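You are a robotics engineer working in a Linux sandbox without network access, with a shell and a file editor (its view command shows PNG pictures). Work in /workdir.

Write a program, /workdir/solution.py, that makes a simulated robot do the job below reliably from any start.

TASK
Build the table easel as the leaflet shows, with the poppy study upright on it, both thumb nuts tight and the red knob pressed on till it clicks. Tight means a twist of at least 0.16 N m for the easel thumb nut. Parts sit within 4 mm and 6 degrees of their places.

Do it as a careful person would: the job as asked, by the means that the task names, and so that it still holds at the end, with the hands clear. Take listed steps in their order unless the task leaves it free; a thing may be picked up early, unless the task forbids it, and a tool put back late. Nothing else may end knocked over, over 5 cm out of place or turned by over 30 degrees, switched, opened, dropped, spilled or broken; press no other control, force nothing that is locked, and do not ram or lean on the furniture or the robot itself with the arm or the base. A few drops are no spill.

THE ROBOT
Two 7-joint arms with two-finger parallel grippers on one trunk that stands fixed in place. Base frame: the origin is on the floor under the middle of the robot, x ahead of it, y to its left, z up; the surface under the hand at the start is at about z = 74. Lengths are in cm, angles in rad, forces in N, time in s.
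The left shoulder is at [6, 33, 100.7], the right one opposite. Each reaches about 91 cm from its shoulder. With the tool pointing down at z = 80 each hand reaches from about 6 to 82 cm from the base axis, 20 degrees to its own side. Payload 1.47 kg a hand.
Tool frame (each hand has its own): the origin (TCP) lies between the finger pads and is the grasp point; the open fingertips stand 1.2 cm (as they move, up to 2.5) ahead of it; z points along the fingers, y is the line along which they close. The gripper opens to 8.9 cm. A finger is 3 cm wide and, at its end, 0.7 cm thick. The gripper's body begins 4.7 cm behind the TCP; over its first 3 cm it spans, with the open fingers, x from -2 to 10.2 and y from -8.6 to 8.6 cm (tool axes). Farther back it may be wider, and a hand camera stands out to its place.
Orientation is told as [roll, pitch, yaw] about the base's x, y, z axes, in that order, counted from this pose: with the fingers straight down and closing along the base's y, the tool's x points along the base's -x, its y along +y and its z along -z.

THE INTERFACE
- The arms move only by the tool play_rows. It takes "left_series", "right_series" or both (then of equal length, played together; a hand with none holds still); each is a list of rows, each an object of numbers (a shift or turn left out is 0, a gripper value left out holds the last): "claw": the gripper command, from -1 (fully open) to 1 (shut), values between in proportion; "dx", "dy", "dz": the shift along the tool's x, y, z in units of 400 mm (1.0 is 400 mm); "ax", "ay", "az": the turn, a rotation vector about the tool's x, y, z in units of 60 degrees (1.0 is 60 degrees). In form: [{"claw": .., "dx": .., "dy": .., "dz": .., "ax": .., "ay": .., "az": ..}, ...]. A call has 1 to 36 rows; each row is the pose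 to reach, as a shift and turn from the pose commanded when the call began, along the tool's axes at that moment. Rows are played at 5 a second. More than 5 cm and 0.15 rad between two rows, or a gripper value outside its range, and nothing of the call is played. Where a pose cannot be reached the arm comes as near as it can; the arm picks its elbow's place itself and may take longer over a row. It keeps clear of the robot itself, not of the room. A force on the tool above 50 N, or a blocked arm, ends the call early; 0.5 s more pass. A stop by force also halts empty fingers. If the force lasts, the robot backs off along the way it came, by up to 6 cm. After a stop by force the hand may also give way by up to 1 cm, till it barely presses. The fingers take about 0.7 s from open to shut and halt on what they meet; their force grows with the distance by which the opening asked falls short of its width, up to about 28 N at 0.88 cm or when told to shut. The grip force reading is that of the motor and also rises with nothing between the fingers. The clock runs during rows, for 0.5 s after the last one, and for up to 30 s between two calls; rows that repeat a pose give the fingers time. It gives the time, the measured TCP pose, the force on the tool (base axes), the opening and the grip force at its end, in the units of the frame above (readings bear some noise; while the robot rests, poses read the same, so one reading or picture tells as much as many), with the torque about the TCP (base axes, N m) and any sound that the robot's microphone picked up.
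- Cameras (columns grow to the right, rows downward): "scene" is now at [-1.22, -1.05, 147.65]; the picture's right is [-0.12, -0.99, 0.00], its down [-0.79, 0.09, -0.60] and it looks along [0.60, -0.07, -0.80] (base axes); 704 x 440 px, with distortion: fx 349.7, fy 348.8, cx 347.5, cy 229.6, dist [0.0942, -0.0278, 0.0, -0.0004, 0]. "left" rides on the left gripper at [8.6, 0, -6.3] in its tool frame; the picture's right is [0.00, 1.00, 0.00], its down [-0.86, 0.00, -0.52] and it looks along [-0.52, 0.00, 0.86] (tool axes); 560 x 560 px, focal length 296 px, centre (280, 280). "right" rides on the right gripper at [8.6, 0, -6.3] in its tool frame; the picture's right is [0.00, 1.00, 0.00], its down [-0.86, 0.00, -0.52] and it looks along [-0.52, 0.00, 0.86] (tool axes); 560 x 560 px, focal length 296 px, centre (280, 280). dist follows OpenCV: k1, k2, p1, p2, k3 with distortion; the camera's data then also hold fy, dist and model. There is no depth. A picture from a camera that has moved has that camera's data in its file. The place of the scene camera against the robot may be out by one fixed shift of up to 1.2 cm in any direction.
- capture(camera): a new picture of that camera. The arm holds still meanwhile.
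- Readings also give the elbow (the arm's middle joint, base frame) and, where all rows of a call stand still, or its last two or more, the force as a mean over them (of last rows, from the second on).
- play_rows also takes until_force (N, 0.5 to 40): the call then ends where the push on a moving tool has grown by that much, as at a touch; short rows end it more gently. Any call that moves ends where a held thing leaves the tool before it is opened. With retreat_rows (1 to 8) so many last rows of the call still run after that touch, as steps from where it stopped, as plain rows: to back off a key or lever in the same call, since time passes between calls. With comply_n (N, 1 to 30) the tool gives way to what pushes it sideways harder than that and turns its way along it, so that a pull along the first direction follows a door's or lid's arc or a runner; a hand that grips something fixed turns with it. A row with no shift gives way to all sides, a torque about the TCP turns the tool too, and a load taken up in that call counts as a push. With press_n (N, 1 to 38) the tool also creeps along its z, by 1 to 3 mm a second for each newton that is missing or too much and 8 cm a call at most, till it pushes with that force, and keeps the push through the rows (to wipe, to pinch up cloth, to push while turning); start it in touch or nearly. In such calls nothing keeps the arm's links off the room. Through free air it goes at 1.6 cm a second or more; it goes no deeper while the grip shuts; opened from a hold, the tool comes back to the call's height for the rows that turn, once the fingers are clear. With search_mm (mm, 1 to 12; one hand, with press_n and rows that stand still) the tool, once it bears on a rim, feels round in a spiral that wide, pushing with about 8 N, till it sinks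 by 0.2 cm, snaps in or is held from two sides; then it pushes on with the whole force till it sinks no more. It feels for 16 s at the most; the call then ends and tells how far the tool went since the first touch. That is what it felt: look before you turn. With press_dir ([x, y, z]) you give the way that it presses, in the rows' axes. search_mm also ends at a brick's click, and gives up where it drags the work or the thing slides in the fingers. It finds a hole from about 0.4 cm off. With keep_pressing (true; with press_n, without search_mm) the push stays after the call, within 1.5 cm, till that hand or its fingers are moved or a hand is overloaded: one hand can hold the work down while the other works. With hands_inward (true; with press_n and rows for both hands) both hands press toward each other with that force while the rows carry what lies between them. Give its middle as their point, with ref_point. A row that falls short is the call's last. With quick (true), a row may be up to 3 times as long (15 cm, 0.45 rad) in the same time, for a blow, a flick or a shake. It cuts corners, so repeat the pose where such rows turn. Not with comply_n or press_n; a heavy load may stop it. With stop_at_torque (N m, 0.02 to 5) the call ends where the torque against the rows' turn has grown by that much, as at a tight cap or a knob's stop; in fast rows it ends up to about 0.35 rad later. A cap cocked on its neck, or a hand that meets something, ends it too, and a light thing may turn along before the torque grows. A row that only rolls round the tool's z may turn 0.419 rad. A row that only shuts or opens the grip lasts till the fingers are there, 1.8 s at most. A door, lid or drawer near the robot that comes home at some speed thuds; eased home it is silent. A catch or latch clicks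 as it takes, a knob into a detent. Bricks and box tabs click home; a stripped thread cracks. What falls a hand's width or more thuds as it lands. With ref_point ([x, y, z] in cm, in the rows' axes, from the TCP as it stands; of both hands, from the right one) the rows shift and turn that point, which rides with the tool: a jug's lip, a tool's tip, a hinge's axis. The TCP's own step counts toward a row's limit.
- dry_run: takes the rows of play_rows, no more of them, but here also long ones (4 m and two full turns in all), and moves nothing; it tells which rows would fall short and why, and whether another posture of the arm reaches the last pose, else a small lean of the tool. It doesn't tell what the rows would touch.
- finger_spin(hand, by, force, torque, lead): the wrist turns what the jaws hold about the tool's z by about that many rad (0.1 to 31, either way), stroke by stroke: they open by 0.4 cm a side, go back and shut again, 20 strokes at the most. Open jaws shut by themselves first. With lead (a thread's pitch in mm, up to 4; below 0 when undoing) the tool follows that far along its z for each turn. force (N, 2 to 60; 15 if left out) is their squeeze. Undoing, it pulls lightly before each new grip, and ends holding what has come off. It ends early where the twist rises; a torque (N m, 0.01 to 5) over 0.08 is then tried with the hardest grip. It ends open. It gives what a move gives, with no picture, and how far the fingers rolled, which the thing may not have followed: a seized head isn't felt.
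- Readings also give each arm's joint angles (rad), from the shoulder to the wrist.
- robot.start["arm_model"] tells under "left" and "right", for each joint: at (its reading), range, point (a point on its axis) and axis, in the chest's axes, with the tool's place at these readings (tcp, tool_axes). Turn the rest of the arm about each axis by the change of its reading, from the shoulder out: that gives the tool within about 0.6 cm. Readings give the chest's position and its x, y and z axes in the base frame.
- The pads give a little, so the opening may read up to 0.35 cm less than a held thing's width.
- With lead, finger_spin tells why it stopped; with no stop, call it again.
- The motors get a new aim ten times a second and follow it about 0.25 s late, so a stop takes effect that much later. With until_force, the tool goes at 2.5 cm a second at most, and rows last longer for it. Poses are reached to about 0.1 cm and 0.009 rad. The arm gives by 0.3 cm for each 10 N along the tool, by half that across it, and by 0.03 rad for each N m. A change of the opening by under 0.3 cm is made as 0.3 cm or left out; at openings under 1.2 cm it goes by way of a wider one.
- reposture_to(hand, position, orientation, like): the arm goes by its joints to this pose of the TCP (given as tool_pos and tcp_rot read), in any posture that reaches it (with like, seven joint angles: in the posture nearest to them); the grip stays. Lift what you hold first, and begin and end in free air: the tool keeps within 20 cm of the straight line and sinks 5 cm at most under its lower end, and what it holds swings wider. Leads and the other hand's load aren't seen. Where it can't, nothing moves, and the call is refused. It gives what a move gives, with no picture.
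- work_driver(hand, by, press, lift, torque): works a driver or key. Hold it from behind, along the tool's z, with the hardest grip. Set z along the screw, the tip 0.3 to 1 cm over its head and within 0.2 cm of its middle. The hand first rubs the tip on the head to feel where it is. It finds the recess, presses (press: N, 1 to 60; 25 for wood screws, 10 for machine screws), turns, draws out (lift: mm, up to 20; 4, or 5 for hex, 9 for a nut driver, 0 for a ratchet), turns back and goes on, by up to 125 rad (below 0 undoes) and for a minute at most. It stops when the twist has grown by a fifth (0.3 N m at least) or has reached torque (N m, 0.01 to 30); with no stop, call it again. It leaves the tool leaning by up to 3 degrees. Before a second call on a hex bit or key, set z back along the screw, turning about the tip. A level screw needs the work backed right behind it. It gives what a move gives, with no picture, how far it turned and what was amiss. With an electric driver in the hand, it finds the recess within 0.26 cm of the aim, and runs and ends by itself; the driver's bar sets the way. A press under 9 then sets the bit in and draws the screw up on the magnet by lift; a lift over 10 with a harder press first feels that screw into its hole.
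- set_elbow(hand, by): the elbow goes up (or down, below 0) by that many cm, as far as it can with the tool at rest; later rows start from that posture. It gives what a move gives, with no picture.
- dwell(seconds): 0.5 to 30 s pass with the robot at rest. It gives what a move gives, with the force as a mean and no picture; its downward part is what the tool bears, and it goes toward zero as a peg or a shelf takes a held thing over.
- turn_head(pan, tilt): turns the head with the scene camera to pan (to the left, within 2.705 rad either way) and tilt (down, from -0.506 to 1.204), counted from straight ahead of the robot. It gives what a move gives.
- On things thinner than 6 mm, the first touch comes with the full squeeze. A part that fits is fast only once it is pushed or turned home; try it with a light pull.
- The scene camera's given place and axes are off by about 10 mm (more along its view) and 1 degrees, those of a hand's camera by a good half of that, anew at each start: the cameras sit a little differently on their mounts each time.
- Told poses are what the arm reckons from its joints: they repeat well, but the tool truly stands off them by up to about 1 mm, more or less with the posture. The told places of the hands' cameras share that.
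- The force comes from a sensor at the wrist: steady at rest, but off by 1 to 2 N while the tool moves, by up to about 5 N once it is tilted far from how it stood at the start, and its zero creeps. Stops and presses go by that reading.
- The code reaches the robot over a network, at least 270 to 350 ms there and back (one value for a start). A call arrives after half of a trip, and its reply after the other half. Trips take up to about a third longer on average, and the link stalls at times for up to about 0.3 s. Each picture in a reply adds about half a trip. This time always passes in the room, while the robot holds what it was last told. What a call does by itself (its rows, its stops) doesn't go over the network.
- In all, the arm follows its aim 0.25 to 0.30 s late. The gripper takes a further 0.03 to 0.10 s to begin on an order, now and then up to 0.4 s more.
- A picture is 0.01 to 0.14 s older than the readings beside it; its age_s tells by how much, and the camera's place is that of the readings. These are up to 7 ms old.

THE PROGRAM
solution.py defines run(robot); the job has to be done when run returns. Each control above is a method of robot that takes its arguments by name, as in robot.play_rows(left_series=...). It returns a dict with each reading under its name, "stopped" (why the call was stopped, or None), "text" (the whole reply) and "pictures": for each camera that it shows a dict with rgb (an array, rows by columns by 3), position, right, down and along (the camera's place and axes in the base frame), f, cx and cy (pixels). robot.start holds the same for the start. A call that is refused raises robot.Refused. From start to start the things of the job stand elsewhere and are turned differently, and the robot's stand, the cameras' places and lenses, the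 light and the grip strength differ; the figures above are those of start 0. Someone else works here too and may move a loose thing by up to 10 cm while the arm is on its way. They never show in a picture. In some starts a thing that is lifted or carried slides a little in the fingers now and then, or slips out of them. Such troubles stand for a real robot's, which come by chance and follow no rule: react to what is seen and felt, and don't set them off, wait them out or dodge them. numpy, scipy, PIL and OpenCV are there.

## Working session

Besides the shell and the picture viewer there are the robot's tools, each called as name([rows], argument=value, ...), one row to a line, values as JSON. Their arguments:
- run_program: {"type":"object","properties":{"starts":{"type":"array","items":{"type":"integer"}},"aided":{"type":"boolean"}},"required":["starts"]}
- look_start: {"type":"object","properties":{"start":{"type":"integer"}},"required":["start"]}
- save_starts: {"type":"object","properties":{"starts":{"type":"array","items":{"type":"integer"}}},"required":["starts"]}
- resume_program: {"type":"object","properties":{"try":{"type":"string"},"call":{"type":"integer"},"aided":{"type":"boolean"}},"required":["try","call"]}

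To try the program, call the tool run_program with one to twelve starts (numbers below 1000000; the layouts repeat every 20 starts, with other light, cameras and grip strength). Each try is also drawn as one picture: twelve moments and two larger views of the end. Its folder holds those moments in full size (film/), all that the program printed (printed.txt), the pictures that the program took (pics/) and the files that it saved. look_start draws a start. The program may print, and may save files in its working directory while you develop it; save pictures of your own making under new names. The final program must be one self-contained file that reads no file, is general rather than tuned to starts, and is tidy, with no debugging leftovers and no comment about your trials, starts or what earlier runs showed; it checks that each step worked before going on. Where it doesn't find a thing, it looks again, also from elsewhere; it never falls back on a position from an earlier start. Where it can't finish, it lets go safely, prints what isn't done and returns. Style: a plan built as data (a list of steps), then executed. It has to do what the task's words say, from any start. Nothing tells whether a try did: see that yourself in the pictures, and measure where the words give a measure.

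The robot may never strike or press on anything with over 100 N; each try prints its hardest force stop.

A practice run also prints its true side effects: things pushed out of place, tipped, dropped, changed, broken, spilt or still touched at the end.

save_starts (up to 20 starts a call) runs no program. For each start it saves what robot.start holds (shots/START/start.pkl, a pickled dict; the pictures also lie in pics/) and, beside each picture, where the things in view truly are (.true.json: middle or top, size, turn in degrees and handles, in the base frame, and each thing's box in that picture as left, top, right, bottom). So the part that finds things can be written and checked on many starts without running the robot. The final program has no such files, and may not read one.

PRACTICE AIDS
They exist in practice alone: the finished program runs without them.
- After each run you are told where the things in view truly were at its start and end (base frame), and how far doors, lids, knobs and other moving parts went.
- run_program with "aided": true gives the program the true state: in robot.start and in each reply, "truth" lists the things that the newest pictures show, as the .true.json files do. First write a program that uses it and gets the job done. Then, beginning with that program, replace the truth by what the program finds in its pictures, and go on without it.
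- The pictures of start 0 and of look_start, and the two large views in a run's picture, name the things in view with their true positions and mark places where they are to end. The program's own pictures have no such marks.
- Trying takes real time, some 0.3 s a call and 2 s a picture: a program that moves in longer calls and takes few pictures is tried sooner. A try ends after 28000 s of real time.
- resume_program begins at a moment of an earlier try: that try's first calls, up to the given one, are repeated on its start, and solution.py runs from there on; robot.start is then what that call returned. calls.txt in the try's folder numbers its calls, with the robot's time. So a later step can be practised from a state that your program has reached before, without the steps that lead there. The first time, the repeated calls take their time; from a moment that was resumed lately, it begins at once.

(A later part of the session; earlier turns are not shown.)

```bash
cd /workdir && cat src/d_vision.py; python3 sh.py 019_start45 127 128 129 130 -s 4 -b 150
```

```text
# ---------------------------------------------------------------------------- fitting edges

COLOURS = dict(    # lower and upper bounds on View.tint
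    table=((-0.9, -0.06, -0.09), (0.5, 0.065, 0.11)),
    beech=((-0.45, 0.06, 0.05), (0.5, 0.3, 0.32)),
    walnut=((-2.0, 0.08, -0.15), (-0.28, 0.38, 0.22)),
    brass=((-1.5, -0.15, 0.36), (1.0, 0.4, 3.0)),
    red=((-2.0, 0.45, -1.0), (1.0, 3.0, 0.03)),
    clay=((-3.0, 0.38, -0.05), (1.0, 1.2, 0.5)),
    green=((-3.0, -3.0, -0.3), (0.0, -0.16, 0.2)),
    white=((-1.5, -0.15, -1.0), (1.0, 0.1, -0.1)),
    poppy=((-2.0, 0.3, -1.0), (1.0, 3.0, 1.0)),
    dark=((-5.0, -1.0, -1.0), (-0.55, 1.0, 1.0)))


class Guess:
    """A pose, with what is expected of it: a home pose and the covariance of a twist from there."""

    def __init__(self, T=SAME, cm=0.1, rad=0.01):
        self.T = self.nominal = T
        self.doubt(cm, rad)

    def doubt(self, cm, rad, loose=1):
        """Opens the pose to a new fit. In the directions marked loose it is expected where it
        last was, in the others where it nominally belongs."""
        self.home = self.nominal @ from_twist(to_twist(inv(self.nominal) @ self.T) * loose)
        self.cov = np.diag(np.r_[np.ones(3) * cm, np.ones(3) * rad] ** 2)

    def settle(self, loose):
        """Takes it as having moved for good in the directions marked loose."""
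        self.nominal = self.nominal @ from_twist(to_twist(inv(self.nominal) @ self.T) * loose)


def resolve(chain):
    """The product of a chain of poses and guesses, and the frame of each guess in it."""
    T, frames = np.eye(4), []
    for link in chain:
        T = T @ (link.T if isinstance(link, Guess) else link)
        if isinstance(link, Guess):
            frames.append((link, T))
    return T, frames


class View:
    """One picture. The chain to its camera is the tool's told pose, its drift from there, and the
    camera's mount."""
    MIX = np.float32([[0.33, 0.45, 0.22], [1.3, -1.3, 0.0], [0.45, 0.45, -0.9]])

    def __init__(self, picture, chain, robot):
        self.rgb = np.asarray(picture["rgb"])[..., :3]
        self.chain, self.robot = chain, robot
        _, self.drift, self.mount = chain
        self.f = float(picture["f"])
        self.centre = np.array([picture["cx"], picture["cy"]], float) - 0.5
        self.size = np.array(self.rgb.shape[1::-1])
        mixed = cv2.transform(self.rgb.astype(np.float32), self.MIX)
        smooth = cv2.GaussianBlur(mixed, (0, 0), 0.6)
        smooth[..., 1:] = cv2.GaussianBlur(mixed[..., 1:], (0, 0), 1.0)
        light = cv2.blur(smooth[..., 0], (21, 21))[..., None] + 40
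        self.slopes = [cv2.Scharr(smooth, cv2.CV_32F, *d) / (32 * light) for d in ((1, 0), (0, 1))]

    @property
    def T(self):
        return resolve(self.chain)[0]

    def project(self, points):
        local = moved(inv(self.T), points)
        depth = np.maximum(local[..., 2:], 1e-3)
        return self.f * local[..., :2] / depth + self.centre, depth[..., 0]

    def contains(self, pixels, border=4):
        return ((pixels > border) & (pixels < self.size - 1 - border)).all(-1)

    def clear_of(self, boxes):
        """A mask of the pixels that none of the boxes covers."""
        mask = np.ones(self.rgb.shape[:2], np.uint8)
        for corners in moved(inv(self.T), boxes.corners()):
            a, b = corners[corners[:, 2] > 1, None], corners[corners[:, 2] <= 1]
            if len(a):
                cuts = a + (b - a) * (1 - a[..., 2:]) / (b - a)[..., 2:]
                points = np.vstack([a[:, 0], cuts.reshape(-1, 3)])
                pixels = self.f * points[:, :2] / points[:, 2:] + self.centre
                cv2.fillConvexPoly(mask, cv2.convexHull(np.int32(pixels.round())), 0)
        return mask

    def tint(self):
        """Log brightness, red over green and green over blue, against the table nearby."""
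        logs = np.log(cv2.GaussianBlur(self.rgb.astype(np.float32), (0, 0), 0.8) + 8)
        tint = cv2.transform(logs, np.float32([[1 / 3] * 3, [1, -1, 0], [0, 1, -1]]))
        coarse = tint[4::8, 4::8]
        top = 1 - self.clear_of(Boxes.of(((40, -56, TABLE - 1), (86, 40, TABLE))))
        sample = coarse[(top * self.clear_of(self.robot))[4::8, 4::8] & (coarse[..., 2] > 0.12) > 0]
        sample = sample[::1 + len(sample) // 600] if len(sample) else coarse[::3, ::3].reshape(-1, 3)
        kin = np.exp(-(((sample[:, None] - sample) / (0.25, 0.02, 0.03)) ** 2).sum(2) / 2)
        table = sample[kin.sum(1).argmax()]
        for width in (12, 7, 4):
            like = np.exp(-(((coarse - table) / (0.25, 0.025, 0.05)) ** 2).sum(2) / 2)
            table = ((cv2.GaussianBlur(like[..., None] * coarse, (0, 0), width) + 0.01 * table)
                     / (cv2.GaussianBlur(like, (0, 0), width)[..., None] + 0.01))
        return tint - cv2.resize(np.float32(table), tuple(self.size))

    def shows(self, colour):
        return cv2.inRange(self.tint, *COLOURS[colour]) // 255

    def strength(self, pixels, normals, reach):
        """How clear an edge lies at each step along the normals, from -reach to reach."""
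        steps = np.arange(-reach, reach + 1, dtype=np.float32)
        grid = pixels[:, None] + steps[:, None] * normals[:, None]
        along = (normals[:, ::-1] * (1, -1))[:, None]
        grids = [np.float32(grid + k * along) for k in (-1.3, 0, 1.3)]
        gx, gy = (sum(cv2.remap(s, g, None, cv2.INTER_LINEAR) for g in grids) / 3
                  for s in self.slopes)
        nx, ny = np.float32(normals.T)[:, :, None, None]
        across = np.linalg.norm(gx * nx + gy * ny, axis=2)
        return np.maximum(across - 0.5 * np.linalg.norm(gx * ny - gy * nx, axis=2), 0)


class Sighting:
    """The edges of one shape that a view should show, and where the picture has them."""
    STEP = 4.0
    FAINT = 0.02

    def __init__(self, view, shape, chain, blockers=None):
        self.view, self.shape, self.chain = view, shape, chain
        self.blockers = Boxes() if blockers is None else blockers
        self.select()

    def select(self):
        T, eye = resolve(self.chain)[0], self.view.T[:3, 3]
        points, tangents = self.shape.outline(moved(inv(T), eye), self.STEP / self.view.f)
        pixels, depth = self.view.project(moved(T, points))
        keep = np.flatnonzero(self.view.contains(pixels) & (depth > 2))
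        keep = keep[~self.blockers.hide(moved(T, points[keep]), eye)]
        self.points, self.tangents = points[keep], tangents[keep]
        self.miss = np.full(len(keep), np.inf)
        self.trust = np.zeros(len(keep))

    def __len__(self):
        return len(self.points)

    def linearise(self, free):
        """Pixels, edge normals, and how the edges move along those with the free guesses."""
        T, own = resolve(self.chain)
        C, others = resolve(self.view.chain)
        world = moved(T, self.points)
        local = moved(inv(C), world)
        flat = local[:, :2] / local[:, 2:]
        t = self.tangents @ T[:3, :3].T @ C[:3, :3]
        normals = unit(t[:, :2] - flat * t[:, 2:])[:, ::-1] * (1, -1)
        pull = np.column_stack([normals, -(normals * flat).sum(1)]) * self.view.f / local[:, 2:]
        pull = pull @ C[:3, :3].T
        J = np.zeros((len(world), 6 * len(free)))
        for frames, sign in ((own, 1), (others, -1)):
            for guess, F in frames:
                if guess in free:
                    k = 6 * free.index(guess)
                    J[:, k:k + 3] += sign * pull @ F[:3, :3]
                    J[:, k + 3:k + 6] += sign * np.cross(world - F[:3, 3], pull) @ F[:3, :3]
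        return self.view.f * flat + self.view.centre, normals, J

    def match(self, reach):
        """Takes for each point the clearest edge nearby."""
        pixels, normals, _ = self.linearise([])
        g = self.view.strength(pixels, normals, int(np.ceil(reach)) + 1)
        left, mid, right = g[:, :-2], g[:, 1:-1], g[:, 2:]
        steps = np.arange(mid.shape[1]) - mid.shape[1] // 2
        peak = (mid >= left) & (mid > right)
        offset = steps + peak * 0.5 * (right - left) / np.maximum(2 * mid - left - right, 1e-9)
        clear = peak * mid ** 2 / (mid ** 2 + self.FAINT ** 2)
        rows, best = np.arange(len(g)), (clear / (1 + (offset / reach * 1.5) ** 2)).argmax(1)
        self.found = pixels + offset[rows, best, None] * normals
        self.trust = clear[rows, best]
        self.miss = offset[rows, best]

    def support(self):
        """The number of points that lie on an edge of the picture."""
        return float((np.minimum(self.trust / 0.4, 1) * (abs(self.miss) < 1.2)).sum())


def support(sightings):
    """The share of the expected edges that the pictures bear out."""
    return sum(s.support() for s in sightings) / max(sum(len(s) for s in sightings), 12)


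def in_view(sightings):
    """Whether enough of a shape lies in view to judge by."""
    return sum(len(s) for s in sightings) >= 25


def marked(sightings):
    """The share of the shapes' marks that show the colour that they should have."""
    right, count = 0.5, 1
    for s in sightings:
        T, eye = resolve(s.chain)[0], s.view.T[:3, 3]
        for colour, points, normal in s.shape.marks:
            points = moved(T, points)
            pixels, _ = s.view.project(points)
            keep = (s.view.contains(pixels) & ~s.blockers.hide(points, eye)
                    & (unit(eye - points) @ T[:3, :3] @ normal > 0.2))
            if keep.any():
                columns, rows = np.int32(pixels[keep].round()).T
                right, count = right + s.view.shows(colour)[rows, columns].mean(), count + 1
    return right / count


def search(sightings, guess, cov):
    """Moves a guess to where the edges agree best, anywhere within the covariance."""
    root = np.linalg.cholesky(cov + 1e-12 * np.eye(6))
    tables, slopes = [], []
    parts = [(s, *s.linearise([guess])) for s in sightings if len(s)]
    if not parts:
        return False
    swing = np.percentile(np.linalg.norm(np.vstack([p[3] for p in parts]) @ root, axis=1), 90)
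    if swing < 0.8:
        return False
    reach = int(min(3 * swing + 2, 70))
    every = max(1, sum(len(p[0]) for p in parts) // 220)
    for s, pixels, normals, J in parts:
        g = s.view.strength(pixels[::every], normals[::every], reach)
        tables.append(g ** 2 / (g ** 2 + (1.5 * s.FAINT) ** 2))
        slopes.append(J[::every] @ root)
    table, slope = np.vstack(tables), np.float32(np.vstack(slopes))
    table = np.pad(table - ndimage.uniform_filter1d(table, 9) * 0.5, ((0, 0), (1, 1)))
    first = (np.arange(len(table)) * table.shape[1])[:, None]
    random = np.random.default_rng(0)
    tried, blur = np.vstack([np.zeros(6), random.normal(size=(2500, 6)) * 1.2]), min(swing / 4, 4)
    for _ in range(6):
        soft = ndimage.gaussian_filter1d(table, max(blur, 0.6)).ravel()
        at = np.clip(slope @ np.float32(tried.T) + reach + 1.5, 0, table.shape[1] - 1)
        score = soft[first + at.astype(np.int32)].mean(0)
        score = score / max(score.max(), 1e-6) - 0.008 * (tried ** 2).sum(1)
        best = tried[np.argsort(-score)[:40]]
        stiffness = slope.T @ slope / len(slope) / max(blur, 0.5) ** 2 + 4 * np.eye(6)
        jitter = random.normal(size=(1000, 6)) @ np.linalg.inv(np.linalg.cholesky(stiffness))
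        tried, blur = np.vstack([best, np.repeat(best, 25, 0) + 0.6 * jitter]), blur * 0.6
    guess.T = guess.T @ from_twist(root @ best[0])
    return True


def fit(sightings, free, rough=(), reaches=(3.5, 2.5, 1.8)):
    """Adjusts the free guesses so that the edges meet. Each (guess, covariance) in rough is
    searched for first."""
    prior = np.zeros((6 * len(free),) * 2)
    for k, g in enumerate(free):
        prior[6 * k:6 * k + 6, 6 * k:6 * k + 6] = np.linalg.inv(g.cov + 1e-12 * np.eye(6))
    for guess, cov in rough:
        touched = [s for s in sightings if any(link is guess for link in s.chain + s.view.chain)]
        if search(touched, guess, cov):
            for s in touched:
                s.select()
    sightings = [s for s in sightings if len(s)]
    H = prior
    for reach in reaches:
        for s in sightings:
            s.match(reach)
        for scale in (reach / 2, reach / 3, reach / 3):
            away = np.concatenate([to_twist(inv(g.home) @ g.T) for g in free])
            H, b = prior.copy(), -prior @ away
            for s in sightings:
                pixels, normals, J = s.linearise(free)
                s.miss = ((s.found - pixels) * normals).sum(1)
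                weight = 1.5 * s.trust / (1 + (s.miss / scale) ** 2) ** 2
                H += J.T @ (weight[:, None] * J)
                b += J.T @ (weight * s.miss)
            for g, step in zip(free, np.linalg.solve(H, b).reshape(-1, 6)):
                g.T = g.T @ from_twist(step)
    cov = np.linalg.inv(H)
    for k, g in enumerate(free):
        g.home, g.cov = g.T, cov[6 * k:6 * k + 6, 6 * k:6 * k + 6]
```

View /workdir/v/s.png

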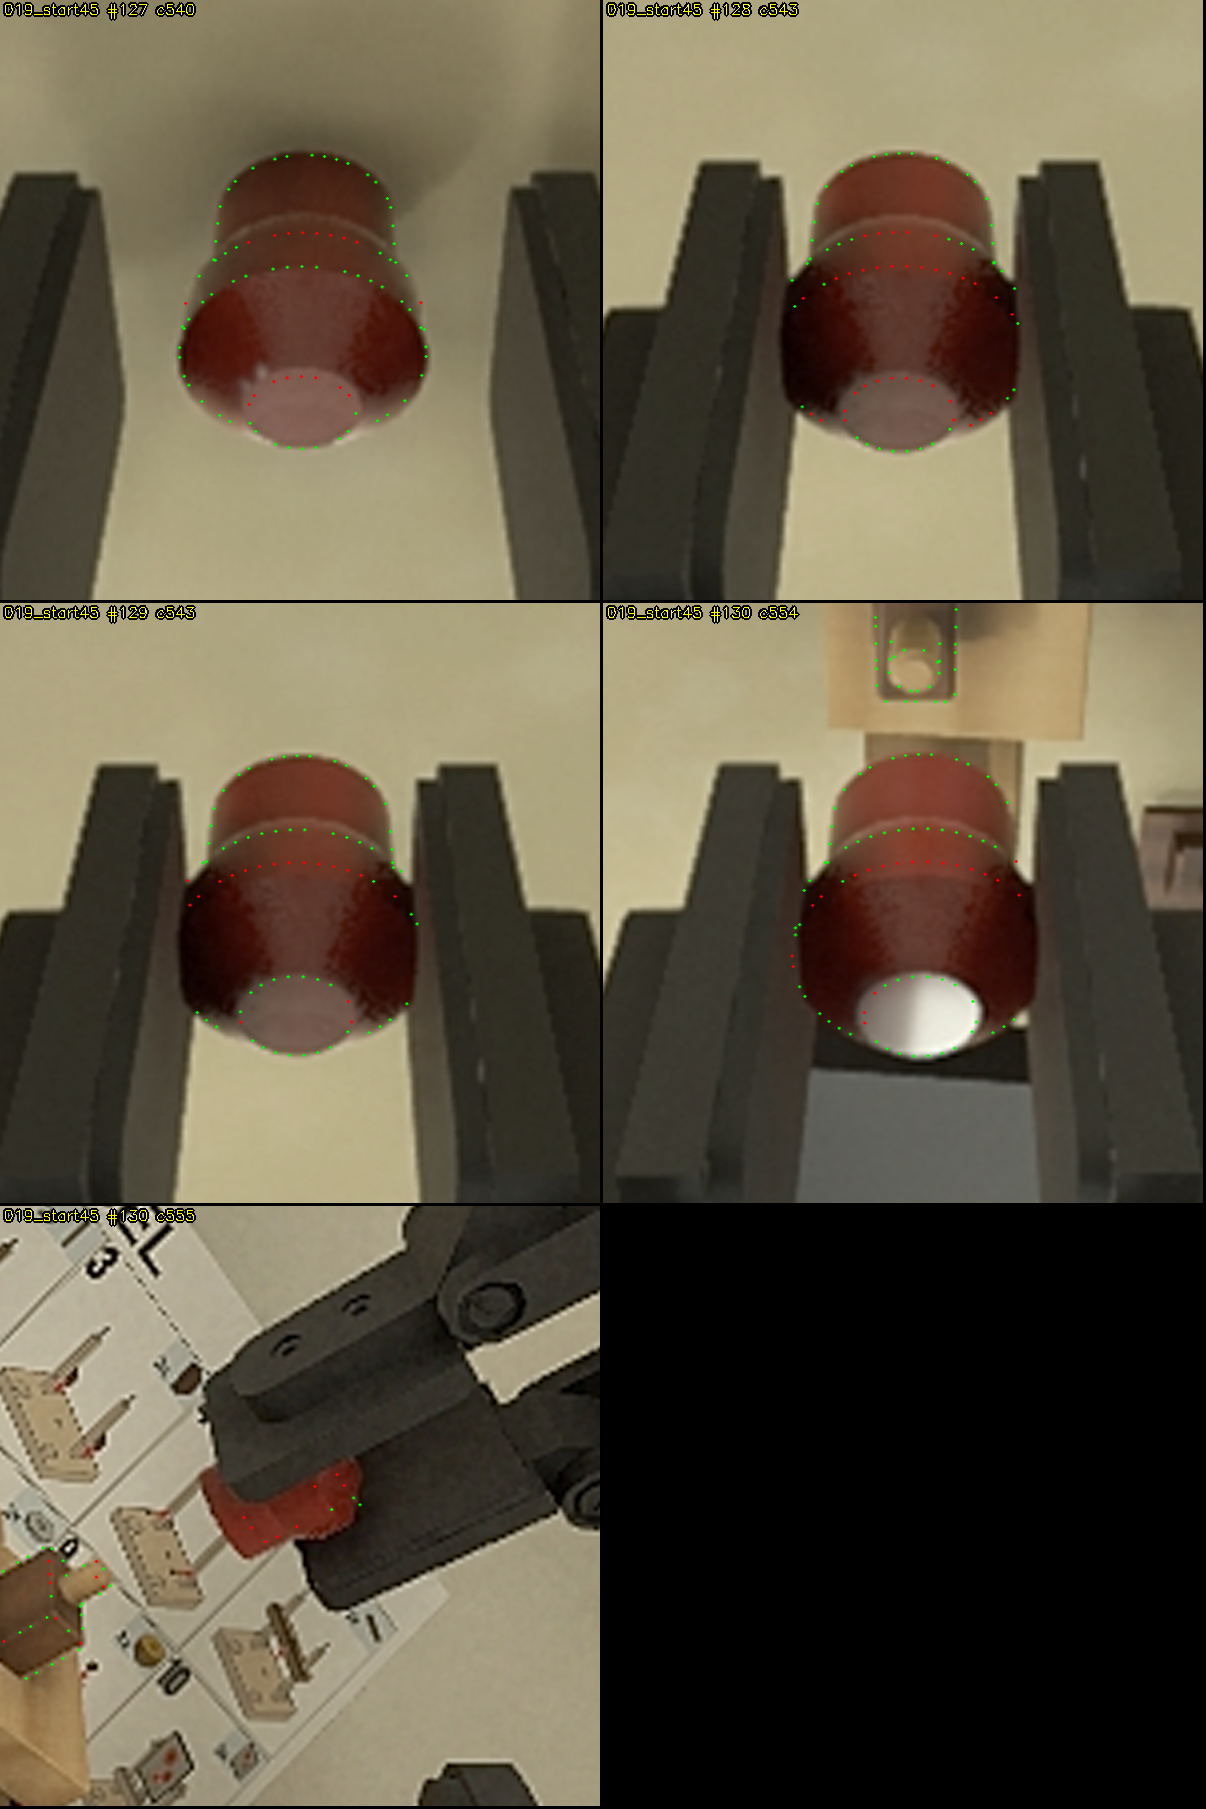

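```bash
cd /workdir && cat src/f_parts.py src/b_shapes.py
```

```text
# ---------------------------------------------------------------------------- the parts

def base_shape():
    arc = [(11.5, 7.55), (11.37, 7.87), (11.05, 8.0)]
    half = arc + [(-x, y) for x, y in arc[::-1]]
    shape = Shape().prism(half + [(-x, -y) for x, y in half], "z", 0, 2.8, ends=(False, True))
    for x in (-7.5, 7.5):
        shape.window(x, 2, 2.8, 0.84, 0.84).window(x, 5.05, 2.8, 0.54, 1.84)
    shape.ring((-7, -5, 2.8), Z, 2.27, hole=True).ring((7, -5, 2.8), Z, 1.87, hole=True)
    return shape.window(0, 2, 2.8, 1.04, 0.54).solid((-11.5, -8, 0), (11.5, 8, 2.8))


def upright_shape():
    shape = Shape().block((-0.8, -0.8, 0), (0.8, 0.8, 17.3)).rod(0.27, 17.3, 19.7, ends=(False, True))
    for side in (-Y, Y):
        shape.ring(0.8 * side + 5.6 * Z, side, 0.44, hole=True).mark("dark", side, 0.8 * side + 5.6 * Z)
    for side in (-X, X, -Y, Y):
        shape.mark("white", side, 18.2 * Z, 18.7 * Z, 19.2 * Z)
    return shape


def mast_shape():
    shape = Shape().block((-1, -0.5, 0), (1, 0.5, 23.6)).rod(0.3, 23.6, 24.4, ends=(False, True))
    for side in (-Y, Y):
        shape.mark("beech", side, 0.2 * side + 24.05 * Z)
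    return shape


def study_shape():
    shape = Shape().block((-6.2, -0.25, 0), (6.2, 0.25, 13.8))
    return shape.mark("poppy", -Y, (-2, -0.25, 10), (-1, -0.25, 9), (2.5, -0.25, 7))


def brace_shape():
    outline = [(-1.55, 0), (2, 0), (2, 2.4), (-1, 4.8), (-2, 4.8), (-2, 2.05), (-1.55, 2.05)]
    shape = Shape().prism(outline, "x", -0.5, 0.5)
    shape.solid((-0.5, -1.55, 0), (0.5, 2, 2.4)).solid((-0.5, -2, 2.05), (0.5, -1, 4.8))
    slope = Boxes.of(((-0.5, 0, -1.8), (0.5, 3.84, 0))).at(shift(0, -1, 4.8) @ turn(X, -0.6747))
    shape.hull += slope
    shape.core += slope.grown(-0.04)
    return shape


def ledge_shape():
    outline = [(-2.55, 0), (2.55, 0), (2.55, 1.4), (-0.75, 1.4), (-0.75, 2.2), (-1.25, 2.2),
               (-1.25, 1.4), (-2.05, 1.4), (-2.05, 2.2), (-2.55, 2.2)]
    shape = Shape().prism(outline, "x", -10, 10)
    shape.slab((-10, -2.55, 0), (10, 2.55, 1.4),
               (-7.5, 0.95, 0.88, 0.88), (0, 0.95, 1.09, 0.59), (7.5, 0.95, 0.88, 0.88))
    return shape.solid((-10, -2.55, 1.3), (10, -2.05, 2.2)).solid((-10, -1.25, 1.3), (10, -0.75, 2.2))


def rail_shape():
    shape = Shape().prism([(-1.2, 0), (1.2, 0), (1.2, 1.2), (-1.2, 1.2)], "x", -9.2, 9.2)
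    for x, (z, face) in itertools.product((-7.5, 7.5), ((0, -Z), (1.2, Z))):
        shape.ring((x, 0, z), face, 0.38, hole=True)
    return shape.slab((-9.2, -1.2, 0), (9.2, 1.2, 1.2), (0, 0, 1.09, 0.59))


def clamp_shape():
    outline = [(-1.85, 0), (-1.3, 0), (-1.3, 0.6), (1.15, 0.6), (1.15, 0), (1.85, 0), (1.85, 1.8),
               (-1.85, 1.8)]
    shape = Shape().prism(outline, "x", -2.6, 2.6)
    shape.slab((-2.6, -1.85, 0.6), (2.6, 1.85, 1.8), (0, 0.5, 1.06, 0.56))
    shape.solid((-2.6, -1.85, 0), (2.6, -1.3, 0.7)).solid((-2.6, 1.15, 0), (2.6, 1.85, 0.7))
    return shape.mark("dark", Z, (0, 0.6, 1.8)).mark("beech", Z, (0, -0.6, 1.8))


def disc_shape(radius, height, bore):
    shape = Shape().rod(radius, 0, height)
    for side, level in ((-Z, 0 * Z), (Z, height * Z)):
        shape.ring(level, side, bore, hole=True)
    return shape


def cup_shape(radius, height, inner):
    return Shape().rod(radius, 0, height).ring((0, 0, height), Z, inner, hole=True)


def knob_shape():
    shape = Shape().rod(0.87, 0, 0.75, ends=(True, False)).rod(1.08, 1.3, 1.7, ends=(False, False))
    shape.ring((0, 0, 1.7), Z, 1.08, faces=((0.75, 0.66), (0, 1)))
    shape.ring((0, 0, 1.3), -Z, 1.08, faces=((0.4, 0.9), (0, 1)))
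    shape.ring((0, 0, 2.3), Z, 0.45, faces=((1, 0), (0.75, 0.66)))
    return shape.solid((-0.55, -0.55, 0), (0.55, 0.55, 2.1))


def pin_shape():
    shape = Shape().rod(0.4, -2.52, 2.52, axis=Y)
    return shape.ring(2.6 * Y, Y, 0.32, hole=True).ring(-2.6 * Y, -Y, 0.32, hole=True)


def tray_shape():
    shape = Shape().block((-7.4, -3, 0), (7.4, 3, 0.6))
    for x in (-5.7, -1.9):
        shape.solid((x - 0.7, -0.55, 0.6), (x + 0.7, 2.3, 1.6))
    for x in (1.9, 5.7):
        shape.block((x - 0.5, -2, 0.6), (x + 0.5, 2, 1.5))
    return shape


def leaflet_shape():
    slope = shift(0, 0, 0.5) @ turn(X, -0.495)
    shape = Shape().line((-21, 0, 0.5), (21, 0, 0.5), -Y, -Y)
    for x in (-21, 21):
        shape.line((x, 0, 0.5), moved(slope, (x, 0, 20)), Z - Y, Z - Y)
    shape.hull = Boxes.of(((-21.2, 0, 0), (21.2, 2, 31))).at(slope) + Boxes.of(((-21.2, 0, 0), (21.2, 15, 1)))
    shape.core = shape.hull.grown(-0.4)
    return shape


SPARE = 6    # grips that cost this much serve only to carry a part, not to build it in


@dataclass(eq=False)
class Grip:
    """The tool's pose in a part's frame, the part's width there, and how unwelcome the grip is."""
    T: np.ndarray
    width: float
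    cost: float
    play: float = 0.7


def grips(points, pointing, cameras, width, leans, cost=0.0, play=0.7, corner=False):
    """Grips whose fingertips reach as deep as a point, with the camera on one of the given sides.

    leans maps each lean about the line of closing to its cost; below 0 the hand leans toward the
    camera. With corner, a leaning fingertip has its leading corner near the point.
    """
    found = []
    for point, camera, (lean, extra) in itertools.product(points, cameras, leans.items()):
        square = pose(point, np.column_stack([camera, np.cross(pointing, camera), pointing]))
        tip = shift(corner * 0.7 * np.sign(lean), 0, -TIP_CORNER * abs(np.sin(lean)))
        T = square @ tip @ turn(Y, lean) @ shift(0, 0, -finger_reach(width))
        found.append(Grip(T, width, cost + extra, play))
    return found


def slanted(point, side, width):
    """Grips from between a side and the top, to set up a part that lies with that side up."""
    return (grips([point], -side, (Z,), width, {-0.6: SPARE})
            + grips([point], -side, (-Z,), width, {0.98: SPARE}))


@dataclass(eq=False)
class Kind:
    """A sort of thing: its look, its grips, the ways in which it can lie (the usual one first),
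    and either the turns that change nothing about it or the axis about which it is round."""
    name: str
    shape: Shape
    colour: str
    grips: list = ()
    lies: tuple = (SAME,)
    turns: tuple = (SAME,)
    axis: np.ndarray = None

    def __post_init__(self):
        self.rests = []
        for T in self.lies:
            corners = self.shape.body.at(T).corners().reshape(-1, 3)
            middle = (corners.min(0) + corners.max(0)) / 2
            self.rests.append(shift(-middle[0], -middle[1], -corners[:, 2].min()) @ T)
        corners = self.shape.body.corners().reshape(-1, 3)
        self.middle, self.half = (corners.min(0) + corners.max(0)) / 2, np.ptp(corners, axis=0) / 2
        self.swing = np.minimum(0.5 / np.sqrt((self.half ** 2).sum() - self.half ** 2), 0.25)
        if self.axis is not None:
            self.turns = [T @ turn(self.axis, k * PI / 8) for T in self.turns for k in range(16)]

    def like(self, A, B, cm, rad):
        """Whether two poses of this kind of thing are much the same."""
        agreement = np.einsum("ij,kij->k", A[:3, :3], B[:3, :3] @ np.array(self.turns)[:, :3, :3])
        return (np.linalg.norm(moved(A, self.middle) - moved(B, self.middle)) < cm
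                and agreement.max() > 1 + 2 * np.cos(rad))

    def settled(self, T):
        """The axes of the pose, tipped into the nearest way of lying if that is near."""
        turns = np.array(self.turns)[:, :3, :3]
        ups = np.vstack([turns @ rest[2, :3] for rest in self.rests])
        up = ups[(ups @ T[2, :3]).argmax()]
        tilt = np.arccos(min(up @ T[2, :3], 1))
        if 0.08 < tilt < 0.6:
            return turn(unit(np.cross(T[:3, :3] @ up, Z)), tilt)[:3, :3] @ T[:3, :3]
        return None


HALF_TURN = (SAME, turn(Z, PI))
ON_BACK, ON_SIDE, OVER = turn(X, -PI / 2), turn(Y, PI / 2), turn(Y, PI)
FAR = {0.55: SPARE, 0.8: SPARE + 0.5, 1.0: SPARE + 1}    # leans that fetch a thing from far off
LEANS = {0: 0, 0.3: 0.5, -0.3: 0.5}
CUPS = {0.35: 0, 0.6: 0.3, -0.35: 0.5, 0: 0.5, -0.6: 0.8, 0.85: 0.8, -0.85: 1.2}
POSTS = {-0.26: 0, -0.1: 0.6, -0.45: 1.0}

KINDS = {kind.name: kind for kind in (
    Kind("base", base_shape(), "beech", (
        grips([(-7, -7.3, 1.5)], -Z, (X, -X), 1.4, {0: 0, 0.25: 1}, play=1.1)
        + grips([(-10.05, -5, 1.5)], -Z, (Y, -Y), 2.9, {0: 0, 0.25: 1}, play=1.1)
        + grips([(9.77, 5.05, 1.5), (-9.77, 5.05, 1.5)], -Z, (Y, -Y), 3.46, {0: 1.5}, play=0.21))),
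    Kind("leaflet", leaflet_shape(), "white"),
    Kind("tray", tray_shape(), "walnut"),
    Kind("stand", Shape().block((-6.9, -3, 0), (6.9, 3, 3.3)), "walnut"),
    Kind("study", study_shape(), "white",
         grips([(-3.5, 0, 12.1), (3.5, 0, 12.1)], -Z, (X, -X), 0.5, LEANS), (ON_BACK,)),
    Kind("ledge", ledge_shape(), "beech", (
        grips([(4.25, 0, 0.15)], -Z, (X,), 5.1, {0.2: 0})
        + grips([(-4.25, 0, 0.15)], -Z, (-X,), 5.1, {0.2: 0})
        + grips([(x, 0, 0.2) for x in (-4, 0, 4)], -Z, (X, -X), 5.1, LEANS, SPARE)
        + grips([(x, -1.65, 1.52) for x in (-4, 0, 4)], -Z, (X, -X), 1.8, {0: 3}, SPARE, 0.45)
        + grips([(x, 0, 0.9) for x in (-5, -2, 2, 5)], Z, (X, -X), 5.1, {0: 0}, SPARE)
        + grips([(x, 0.4, 0.7) for x in (-4, 4)], -Y, (X, -X), 1.4, {0: 0}, SPARE)
        + grips([(x, -0.4, 1.1) for x in (-4, 4)], Y, (X, -X), 2.2, {0: 0}, SPARE)),
        (SAME, OVER @ turn(X, 0.238), ON_BACK, inv(ON_BACK))),
    Kind("rail", rail_shape(), "beech", (
        grips([(-3.75, 0, 0.2), (3.75, 0, 0.2)], -Z, (X,), 2.4, {0: 0, 0.25: 0.5, -0.25: 0.7})
        + grips([(-3.75, 0.8, 0.6), (3.75, 0.8, 0.6)], Y, (X,), 1.2, LEANS, SPARE)),
        (SAME, ON_BACK), HALF_TURN + tuple(shift(0, 0, 1.2) @ OVER @ T for T in HALF_TURN)),
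    Kind("upright", upright_shape(), "beech", (
        grips([(0, 0.6, 9), (0, 0.6, 11)], Y, (Z,), 1.6, POSTS)
        + grips([(0.6, 0, 9)], X, (Z,), 1.6, POSTS, 1)
        + grips([(0, 0.6, z) for z in (4, 9, 14)], Y, (Z, -Z), 1.6, {0: 0, 0.5: 0.5}, SPARE)
        + grips([(0.6, 0, z) for z in (4, 9, 14)], X, (Z, -Z), 1.6, {0: 0, 0.5: 0.5}, SPARE)),
        (ON_BACK, ON_SIDE @ ON_BACK), HALF_TURN),
    Kind("mast", mast_shape(), "walnut", (
        grips([(0, 0.35, 11.5), (0, 0.35, 13.5)], Y, (Z,), 2.0, POSTS)
        + grips([(0, 0.35, z) for z in (7, 12, 17)], Y, (Z, -Z), 2.0, {0: 0, 0.4: 0.5}, SPARE)
        + grips([(0.7, 0, z) for z in (7, 17)], X, (Z, -Z), 1.0, {0: 0}, SPARE)),
        (ON_BACK, ON_SIDE @ ON_BACK), HALF_TURN),
    Kind("clamp", clamp_shape(), "beech", (
        grips([(0, 0, 0.75)], -Z, (Y, -Y), 5.2, LEANS, 0.3)
        + grips([(0, 0, 0.2)], -Z, (X, -X), 3.7, {**LEANS, **FAR})
        + grips([(0, 0, 0.2)], -Z, (Y, -Y), 5.2, FAR)
        + grips([(0, 0, 1.55)], Z, (X, -X), 3.7, LEANS, SPARE)
        + grips([(0, 0, 1.55)], Z, (Y, -Y), 5.2, LEANS, SPARE)),
        (SAME, OVER, ON_BACK, inv(ON_BACK), ON_SIDE, inv(ON_SIDE))),
    Kind("brace", brace_shape(), "walnut", (
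        grips([(0, -0.1, 2.3)], -Z, (Y,), 1.0, {-0.46: 0, -0.62: 0.4})
        + grips([(0, -0.1, 2.3)], -Z, (-Y,), 1.0, {0.46: 1.5, 0.7: 0.8})
        + grips([(0, 0, 1.5)], -Z, (Y, -Y), 1.0, {0: SPARE, **FAR})
        + slanted((-0.35, 0, 1.45), X, 4.0) + slanted((0.35, 0, 1.45), -X, 4.0)),
        (SAME, ON_SIDE, inv(ON_SIDE), ON_BACK)),
    Kind("pot", cup_shape(2.18, 5.0, 1.94), "clay", (
        grips([(0, 0, 2.3)], -Z, (X,), 4.4, CUPS) + grips([(0, 0, 2.0)], Z, (X,), 4.4, LEANS, SPARE)),
        (SAME, ON_BACK, OVER), axis=Z),
    Kind("beaker", cup_shape(1.77, 6.2, 1.53), "green", (
        grips([(0, 0, 2.6)], -Z, (X,), 3.6, CUPS) + grips([(0, 0, 2.2)], Z, (X,), 3.6, LEANS, SPARE)),
        (SAME, ON_BACK, OVER), axis=Z),
    Kind("knob", knob_shape(), "red", (
        grips([(0, 0, 0.7)], -Z, (X,), 2.2, {0: 0}, corner=True)
        + grips([(0, 0, 0.3)], -Z, (X,), 2.2, FAR, corner=True) + slanted((-0.75, 0, 1.3), X, 2.2)),
        (SAME, turn(X, 0.14) @ ON_BACK), axis=Z),
    Kind("nut", disc_shape(1.16, 1.3, 0.3), "brass", (
        grips([(0, 0, 0.25)], -Z, (X,), 2.35, {0: 0, **FAR}, corner=True)
        + slanted((-1.0, 0, 1.2), X, 2.35)),
        (SAME, ON_BACK), (SAME, shift(0, 0, 1.3) @ OVER), Z),
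    Kind("washer", disc_shape(1.0, 0.3, 0.34), "white", (
        grips([(0, 0, -0.2)], -Z, (X,), 2.0, {0: 0}, play=0.4)
        + grips([(0, 0, 0.07)], -Z, (X,), 2.0, {0: 3}, play=0.4)),
        turns=(SAME, shift(0, 0, 0.3) @ OVER), axis=Z),
    Kind("pin", pin_shape(), "brass", (
        grips([(0, -2.35, -1.25)], -Z, (-Y,), 0.8, {-0.44: 0}, play=0.5)
        + grips([(0, -2.6, -1.1)], -Z, (-Y,), 0.8, {-0.2: 0.6, 0: 1.2}, play=0.5)
        + grips([(0, -2.6, -0.32)], -Z, (Y, -Y), 0.8, {0: SPARE}, play=0.5)),
        turns=HALF_TURN, axis=Y))}
HOLDERS = dict(stand=[("study", shift(0, 0, 0.6))],
               tray=[("pin", shift(-5.7, 0, 2)), ("pin", shift(-1.9, 0, 2)),
                     ("washer", shift(1.9, 0, 1.5)), ("washer", shift(5.7, 0, 1.5))])


# ---------------------------------------------------------------------------- shapes

def spread(n):
    """n numbers in 0..1 such that those under any limit lie evenly along the list."""
    return (np.arange(n) * 0.61803398875 + 0.3) % 1


class Shape:
    """What a thing looks like (edge points, round flanks) and the room that it takes (boxes)."""
    SPACING = 0.12

    def __init__(self):
        self.edges = np.zeros((0, 14))    # point, tangent, the two faces' normals, rank, spacing
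        self.flanks = []
        self.marks = []
        self.hull = Boxes()
        self.core = Boxes()

    @property
    def body(self):
        """The hull without pegs and studs."""
        volume = self.hull.half.prod(1)
        return self.hull[volume > 0.03 * volume.max()]

    def mark(self, colour, normal, *points):
        """Points that show a telling colour from the side of the normal."""
        self.marks.append((colour, np.array(points, float), normal))
        return self

    def _add(self, points, tangents, normal_a, normal_b, spacing):
        n = len(points)
        columns = [np.broadcast_to(v, (n, 3)) for v in (points, tangents, normal_a, normal_b)]
        self.edges = np.vstack([self.edges, np.column_stack(columns + [spread(n), [spacing] * n])])
        return self

    def line(self, a, b, normal_a, normal_b):
        a, b = np.asarray(a, float), np.asarray(b, float)
        length = np.linalg.norm(b - a)
        inset = min(0.12, length / 3) / length
        shares = np.linspace(inset, 1 - inset, max(1, int(length / self.SPACING) - 1))
        return self._add(a + shares[:, None] * (b - a), unit(b - a), normal_a, normal_b,
                         self.SPACING)

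    def ring(self, middle, axis, radius, hole=False, faces=((1, 0), (0, 1))):
        """A round edge; faces gives its two faces' normals as (along the axis, outward)."""
        n = max(24, int(2 * PI * radius / self.SPACING))
        a = (np.arange(n)[:, None] + 0.5) * 2 * PI / n
        u = unit(np.cross(axis, X if abs(axis[0]) < 0.5 else Y))
        out = np.cos(a) * u + np.sin(a) * np.cross(axis, u)
        normals = [unit(s * axis + r * out) for s, r in (((1, 0), (1, 0)) if hole else faces)]
        return self._add(middle + radius * out, np.cross(axis, out), *normals, 2 * PI * radius / n)

    def window(self, x, y, z, half_x, half_y, side=1):
        """The rim of an oblong hole in a level face."""
        c = [(x + i * half_x, y + j * half_y, z) for i, j in ((-1, -1), (1, -1), (1, 1), (-1, 1))]
        for k in range(4):
            self.line(c[k - 1], c[k], side * Z, np.cross(Z, unit(np.subtract(c[k], c[k - 1]))))
        return self

    def prism(self, outline, axis, lo, hi, ends=(True, True)):
        """A counter-clockwise outline, drawn out along x (outline in y, z) or z (in x, y)."""
        u, v, w = (Y, Z, X) if axis == "x" else (X, Y, Z)
        corners = np.array([a * u + b * v for a, b in outline])
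        sides = np.roll(corners, -1, 0) - corners
        normals = unit(np.cross(sides, w))
        for k, corner in enumerate(corners):
            for level, face in itertools.compress(((lo, -w), (hi, w)), ends):
                self.line(corner + level * w, corner + sides[k] + level * w, normals[k], face)
            if np.cross(normals[k - 1], normals[k]) @ w > 0.55:
                self.line(corner + lo * w, corner + hi * w, normals[k - 1], normals[k])
        return self

    def solid(self, lo, hi):
        self.hull += Boxes.of((lo, hi))
        self.core += Boxes.of((lo, hi)).grown(-0.03)
        return self

    def slab(self, lo, hi, *holes):
        """A solid with oblong holes (x, y, half x, half y) through it, in their order along x."""
        ends = [lo[0], *(x + side * half for x, _, half, _ in holes for side in (-1, 1)), hi[0]]
        pieces = [((a, lo[1], lo[2]), (b, hi[1], hi[2])) for a, b in zip(ends[::2], ends[1::2])]
        for x, y, half_x, half_y in holes:
            self.window(x, y, lo[2], half_x, half_y, -1).window(x, y, hi[2], half_x, half_y)
            pieces += [((x - half_x - 0.1, a, lo[2]), (x + half_x + 0.1, b, hi[2]))
                       for a, b in ((lo[1], y - half_y), (y + half_y, hi[1]))]
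        self.hull += Boxes.of((lo, hi))
        self.core += Boxes.of(*pieces).grown(-0.03)
        return self

    def block(self, lo, hi):
        outline = [(lo[0], lo[1]), (hi[0], lo[1]), (hi[0], hi[1]), (lo[0], hi[1])]
        return self.prism(outline, "z", lo[2], hi[2]).solid(lo, hi)

    def rod(self, radius, lo, hi, axis=Z, ends=(True, True)):
        """A cylinder about an axis through the origin."""
        self.flanks.append((lo * axis, hi * axis, radius))
        for level, side, shown in zip((lo, hi), (-1, 1), ends):
            if shown:
                self.ring(level * axis, side * axis, radius)
        upright = np.eye(4) if axis[2] else turn(X, -PI / 2)
        for angle in np.arange(4) * PI / 4 if radius > 1.5 else (0, PI / 2):
            wide, narrow = radius * np.array((0.97, 0.4) if radius > 1.5 else (1.0, 0.65))
            self.hull += Boxes.of(((-wide, -narrow, lo), (wide, narrow, hi))).at(
                upright @ turn(Z, angle))
        inner = 0.68 * radius
        self.core += Boxes.of(((-inner, -inner, lo + 0.03), (inner, inner, hi - 0.03))).at(upright)
        return self

    def outline(self, eye, spacing):
        """Points and tangents of the edges that face the eye, about spacing (rad) apart."""
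        e = self.edges
        sight = eye - e[:, :3]
        distance = np.linalg.norm(sight, axis=1)
        facing = np.maximum((e[:, 6:9] * sight).sum(1), (e[:, 9:12] * sight).sum(1)) / distance
        across = np.linalg.norm(np.cross(e[:, 3:6], sight), axis=1) / distance
        keep = (facing > 0.03) & (e[:, 12] * spacing < e[:, 13] * across / distance)
        points, tangents = [e[keep, :3]], [e[keep, 3:6]]
        for a, b, radius in self.flanks:
            axis = unit(b - a)
            out = eye - a - axis * ((eye - a) @ axis)
            far = np.linalg.norm(out)
            if far > 1.2 * radius:
                away = np.linalg.norm(eye - (a + b) / 2)
                n = max(1, int(np.linalg.norm(b - a) * far / away ** 2 / spacing))
                line = a + (np.arange(n)[:, None] + 0.5) / n * (b - a)
                for side in (-1, 1):
                    lean = radius / far
                    normal = (lean * out + side * np.sqrt(1 - lean ** 2) * np.cross(axis, out))
                    points.append(line + radius * normal / far)
                    tangents.append(np.tile(axis, (n, 1)))
        points, tangents = np.vstack(points), np.vstack(tangents)
        keep = ~self.core.hide(points, eye)
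        return points[keep], tangents[keep]
```

```bash
cd /workdir && python3 - <<'E'
import re,glob,numpy as np
for d in sorted(glob.glob('runs/019_*')):
    last=[];g=''
    for l in open(d+'/dbg.txt'):
        w=l.split()
        if len(w)>2 and w[2]=='grasp': g=' '.join(w[3:6])
        if len(w)>2 and w[2]=='measured': last.append(re.sub(r'\s+',' ',l[l.index('[['):]).split(']')[1].strip()+'/'+w[-2][0]+w[-1])
        elif 'in hand' in l:
            v=np.array([float(x) for x in re.findall(r'-?\d+\.\d*(?:e-?\d+)?',l[l.index('in hand'):])])
            if abs(v[:3]).max()>0.17 or abs(v[3:]).max()>0.035: print(d[-2:],w[0],g,v.round(2),last[-3:])
            last=[]
        elif len(w)>2 and w[2] in('off','seated'): last=[]
E
```

```text
40 223 pin right 0 [-0.1  -0.01  0.02 -0.    0.06 -0.  ] ['0.690/1#66', '0.860/3#67']
41 260 ledge left 0 [-0.03 -0.13  0.08 -0.    0.06 -0.  ] ['0.940/1#64', '0.950/3#65']
41 280 mast left 0 [-0.01 -0.17  0.06  0.   -0.01 -0.  ] ['1.000/1#70']
42 29 ledge right 1 [-0.04  0.06  0.02  0.01  0.04  0.  ] ['0.960/1#4']
43 110 brace left 0 [ 0.24  0.03  0.06  0.   -0.01  0.  ] ['0.930/1#24']
43 113 brace left 0 [ 0.22  0.03  0.07  0.   -0.01 -0.  ] ['0.890/1#25']
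44 41 ledge left 1 [-0.02  0.01  0.12 -0.01  0.08  0.  ] ['0.710/1#7', '0.880/3#8']
44 306 ledge left 0 [-0.07 -0.02  0.09  0.01  0.04 -0.  ] ['0.800/1#71']
45 343 mast left 3 [ 0.05  0.07 -0.18 -0.   -0.02  0.  ] ['0.860/1#76']
45 500 study right 0 [ 0.2  -0.01  0.17 -0.   -0.04 -0.  ] ['0.870/1#117']
45 524 clamp left 6 [-0.4   0.04 -0.05  0.    0.    0.01] ['0.910/1#123']
45 543 knob right 0 [ 0.25  0.02 -0.23 -0.   -0.04  0.  ] ['0.560/1#128', '0.770/3#129']
45 613 knob right 0 [-0.19  0.16 -0.13  0.    0.    0.  ] ['0.290/1#143', '0.360/3#144', '0.390/9#145']
45 616 knob right 0 [-0.03  0.24 -0.05  0.   -0.    0.  ] ['0.280/1#146', '0.300/3#147', '0.440/9#148']
45 619 knob right 0 [-0.02  0.24 -0.05  0.   -0.    0.  ] ['0.330/1#149', '0.310/3#150', '0.380/9#151']
45 622 knob right 0 [-0.03  0.24 -0.04  0.   -0.    0.  ] ['0.360/1#152', '0.350/3#153', '0.450/9#154']
45 625 knob right 0 [-0.06  0.22 -0.04  0.   -0.    0.  ] ['0.400/1#155', '0.360/3#156', '0.390/9#157']
45 663 knob right 0 [-0.04  0.24 -0.04  0.01 -0.    0.  ] ['0.350/1#158', '0.340/3#159', '0.430/9#160']
45 666 knob right 0 [-0.1   0.22 -0.02  0.    0.    0.  ] ['0.330/1#161', '0.330/3#162', '0.390/9#163']
45 679 knob right 0 [-0.08  0.26 -0.    0.    0.    0.  ] ['0.340/1#165', '0.320/3#166', '0.410/9#167']
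45 682 knob right 0 [ 0.02  0.24 -0.03  0.01 -0.    0.  ] ['0.330/1#168', '0.330/3#169', '0.350/9#170']
45 685 knob right 0 [ 0.02  0.24 -0.04  0.   -0.    0.  ] ['0.360/1#171', '0.360/3#172', '0.380/9#173']
45 688 knob right 0 [ 0.02  0.23 -0.04  0.01 -0.    0.  ] ['0.360/1#174', '0.360/3#175', '0.420/9#176']
45 691 knob right 0 [ 0.03  0.24 -0.05  0.01 -0.    0.  ] ['0.340/1#177', '0.340/3#178', '0.360/9#179']
45 694 knob right 0 [ 0.03  0.23 -0.04  0.   -0.    0.  ] ['0.340/1#180', '0.360/3#181', '0.380/9#182']
45 735 knob right 0 [ 0.11  0.2   0.08  0.   -0.    0.  ] ['0.170/1#184', '0.230/3#185', '0.250/9#186']
45 738 knob right 0 [ 0.1   0.23  0.12 -0.   -0.    0.  ] ['0.230/1#187', '0.240/3#188', '0.230/9#189']
45 741 knob right 0 [ 0.02  0.26  0.06 -0.   -0.    0.  ] ['0.160/1#190', '0.210/3#191', '0.210/9#192']
45 744 knob right 0 [ 0.34  0.16  0.28 -0.   -0.11  0.  ] ['0.170/1#193', '0.240/3#194', '0.340/9#195']
45 747 knob right 0 [-0.12  0.29 -0.01 -0.    0.    0.  ] ['0.160/1#196', '0.210/3#197', '0.310/9#198']
45 750 knob right 0 [-0.14  0.31  0.02 -0.   -0.    0.  ] ['0.190/1#199', '0.240/3#200', '0.250/9#201']
45 753 knob right 0 [-0.03  0.25  0.06 -0.   -0.    0.  ] ['0.240/1#202', '0.220/3#203', '0.260/9#204']
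45 762 knob right 0 [-0.6   0.17 -0.55  0.   -0.    0.  ] ['0.200/1#206', '0.250/3#207', '0.320/9#208']
46 29 ledge left 1 [0.02 0.06 0.05 0.01 0.05 0.  ] ['0.990/1#4']
46 246 pin right 0 [-0.16  0.01  0.04  0.    0.06  0.  ] ['0.490/1#71', '0.950/3#72']
46 284 pin right 0 [ 0.09 -0.01 -0.07  0.    0.06  0.  ] ['0.710/1#79', '0.830/3#80']
46 371 mast left 0 [-0.18  0.01  0.06 -0.01 -0.    0.  ] ['0.760/1#99']
46 541 study right 0 [ 0.22 -0.06 -0.   -0.01  0.01 -0.01] ['0.690/1#141', '0.690/3#142', '0.680/9#143']
46 544 study right 0 [ 0.27  0.    0.02 -0.01  0.01 -0.01] ['0.810/1#144']
48 65 upright left 0 [-0.3  -0.01  0.05 -0.    0.    0.  ] ['0.820/1#15']
49 41 ledge left 1 [ 0.   -0.02  0.    0.    0.04 -0.01] ['0.860/1#7']
49 175 brace left 0 [ 0.06 -0.01  0.2   0.01 -0.02 -0.01] ['0.760/1#56']
49 178 brace left 0 [ 0.02 -0.02  0.22 -0.   -0.01 -0.01] ['0.770/1#57']
49 210 brace left 0 [ 0.1  -0.01  0.21  0.   -0.02 -0.01] ['0.980/1#58', '0.810/1#59']
49 213 brace left 0 [ 0.1  -0.02  0.17 -0.01 -0.01 -0.01] ['0.780/1#60']
49 247 brace left 0 [ 0.07 -0.03  0.25  0.01 -0.12 -0.  ] ['0.950/1#61', '0.520/1#62', '0.870/3#63']
50 65 upright left 5 [-0.01  0.03 -0.18  0.    0.   -0.  ] ['0.850/1#34']
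50 157 brace left 0 [ 0.1   0.05 -0.18  0.01 -0.   -0.  ] ['0.890/1#55']
51 150 brace left 0 [ 0.04  0.04 -0.18 -0.01  0.01  0.01] ['0.870/1#49']
```

```bash
cd /workdir && python3 - <<'E'
from dev import *
for run in sorted(glob.glob('runs/01[69]_*')):
    o=log(run); prev=None; 
    for i,e in enumerate(o):
        r=e[3]
        if isinstance(r,dict) and 'left_tool_pos' in r:
            if 'left the tool' in (r.get('stopped') or ''):
                h='left' if '(left' in r['stopped'] else 'right'
                tgt=np.round(e[2]['position'],1) if e[1]=='reposture_to' else len(e[2][h+'_series'])
                # time since the last closing
                tc=[x[3]['time_s'] for x in o[:i] if isinstance(x[3],dict) and x[1]=='play_rows' and h+'_series' in x[2] and x[2][h+'_series'][-1].get('claw',0)>.99][-1]
                print(run[5:],e[0],e[1],'from',prev[h+'_tool_pos'],'to',tgt,'stopped at',r[h+'_tool_pos'],'open',prev[h+'_opening'],r[h+'_opening'],'since grip',round(prev['time_s']-tc,1),round(r['time_s']-tc,1),r.get('heard'),'|',r['stopped'][:60])
            prev=r
E
```

```text
016_start31 258 reposture_to from [57.08, -5.33, 119.46] to [ 58.3  -3.4 101. ] stopped at [58.34, -3.42, 101.09] open 1.81 0.0 since grip 4.8 7.2 None | stopped (left hand): the held thing left the tool; the comma
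016_start32 26 reposture_to from [34.58, 1.16, 86.07] to [54.9 30.4 86.1] stopped at [50.3, 18.05, 86.18] open 1.81 0.0 since grip 1.7 4.5 None | stopped (left hand): the held thing left the tool; the comma
019_start44 24 play_rows from [56.69, -3.15, 76.71] to 3 stopped at [56.69, -3.14, 84.67] open 5.12 0.0 since grip 0.0 1.8 None | stopped in row 3 (left hand): the held thing left the tool; 
019_start44 162 play_rows from [49.94, 17.39, 79.16] to 4 stopped at [49.98, 17.4, 87.17] open 1.0 0.0 since grip 0.0 1.8 None | stopped in row 4 (left hand): the held thing left the tool; 
019_start44 590 play_rows from [48.92, 14.98, 77.3] to 3 stopped at [48.96, 14.97, 85.26] open 2.16 0.0 since grip 0.0 1.6 None | stopped in row 3 (right hand): the held thing left the tool;
019_start48 47 play_rows from [46.46, 27.35, 77.04] to 4 stopped at [46.44, 27.35, 84.91] open 1.61 0.0 since grip 0.0 1.6 None | stopped in row 4 (left hand): the held thing left the tool; 
019_start49 25 play_rows from [53.87, 4.33, 76.71] to 3 stopped at [53.81, 4.31, 84.73] open 5.09 2.53 since grip 0.0 1.6 None | stopped in row 3 (left hand): the held thing left the tool; 
019_start49 381 reposture_to from [46.0, 20.08, 84.64] to [ 41.   10.7 106. ] stopped at [43.89, 15.14, 99.46] open 5.12 0.0 since grip 1.9 4.4 thud, thud | stopped (right hand): the held thing left the tool; the comm
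```

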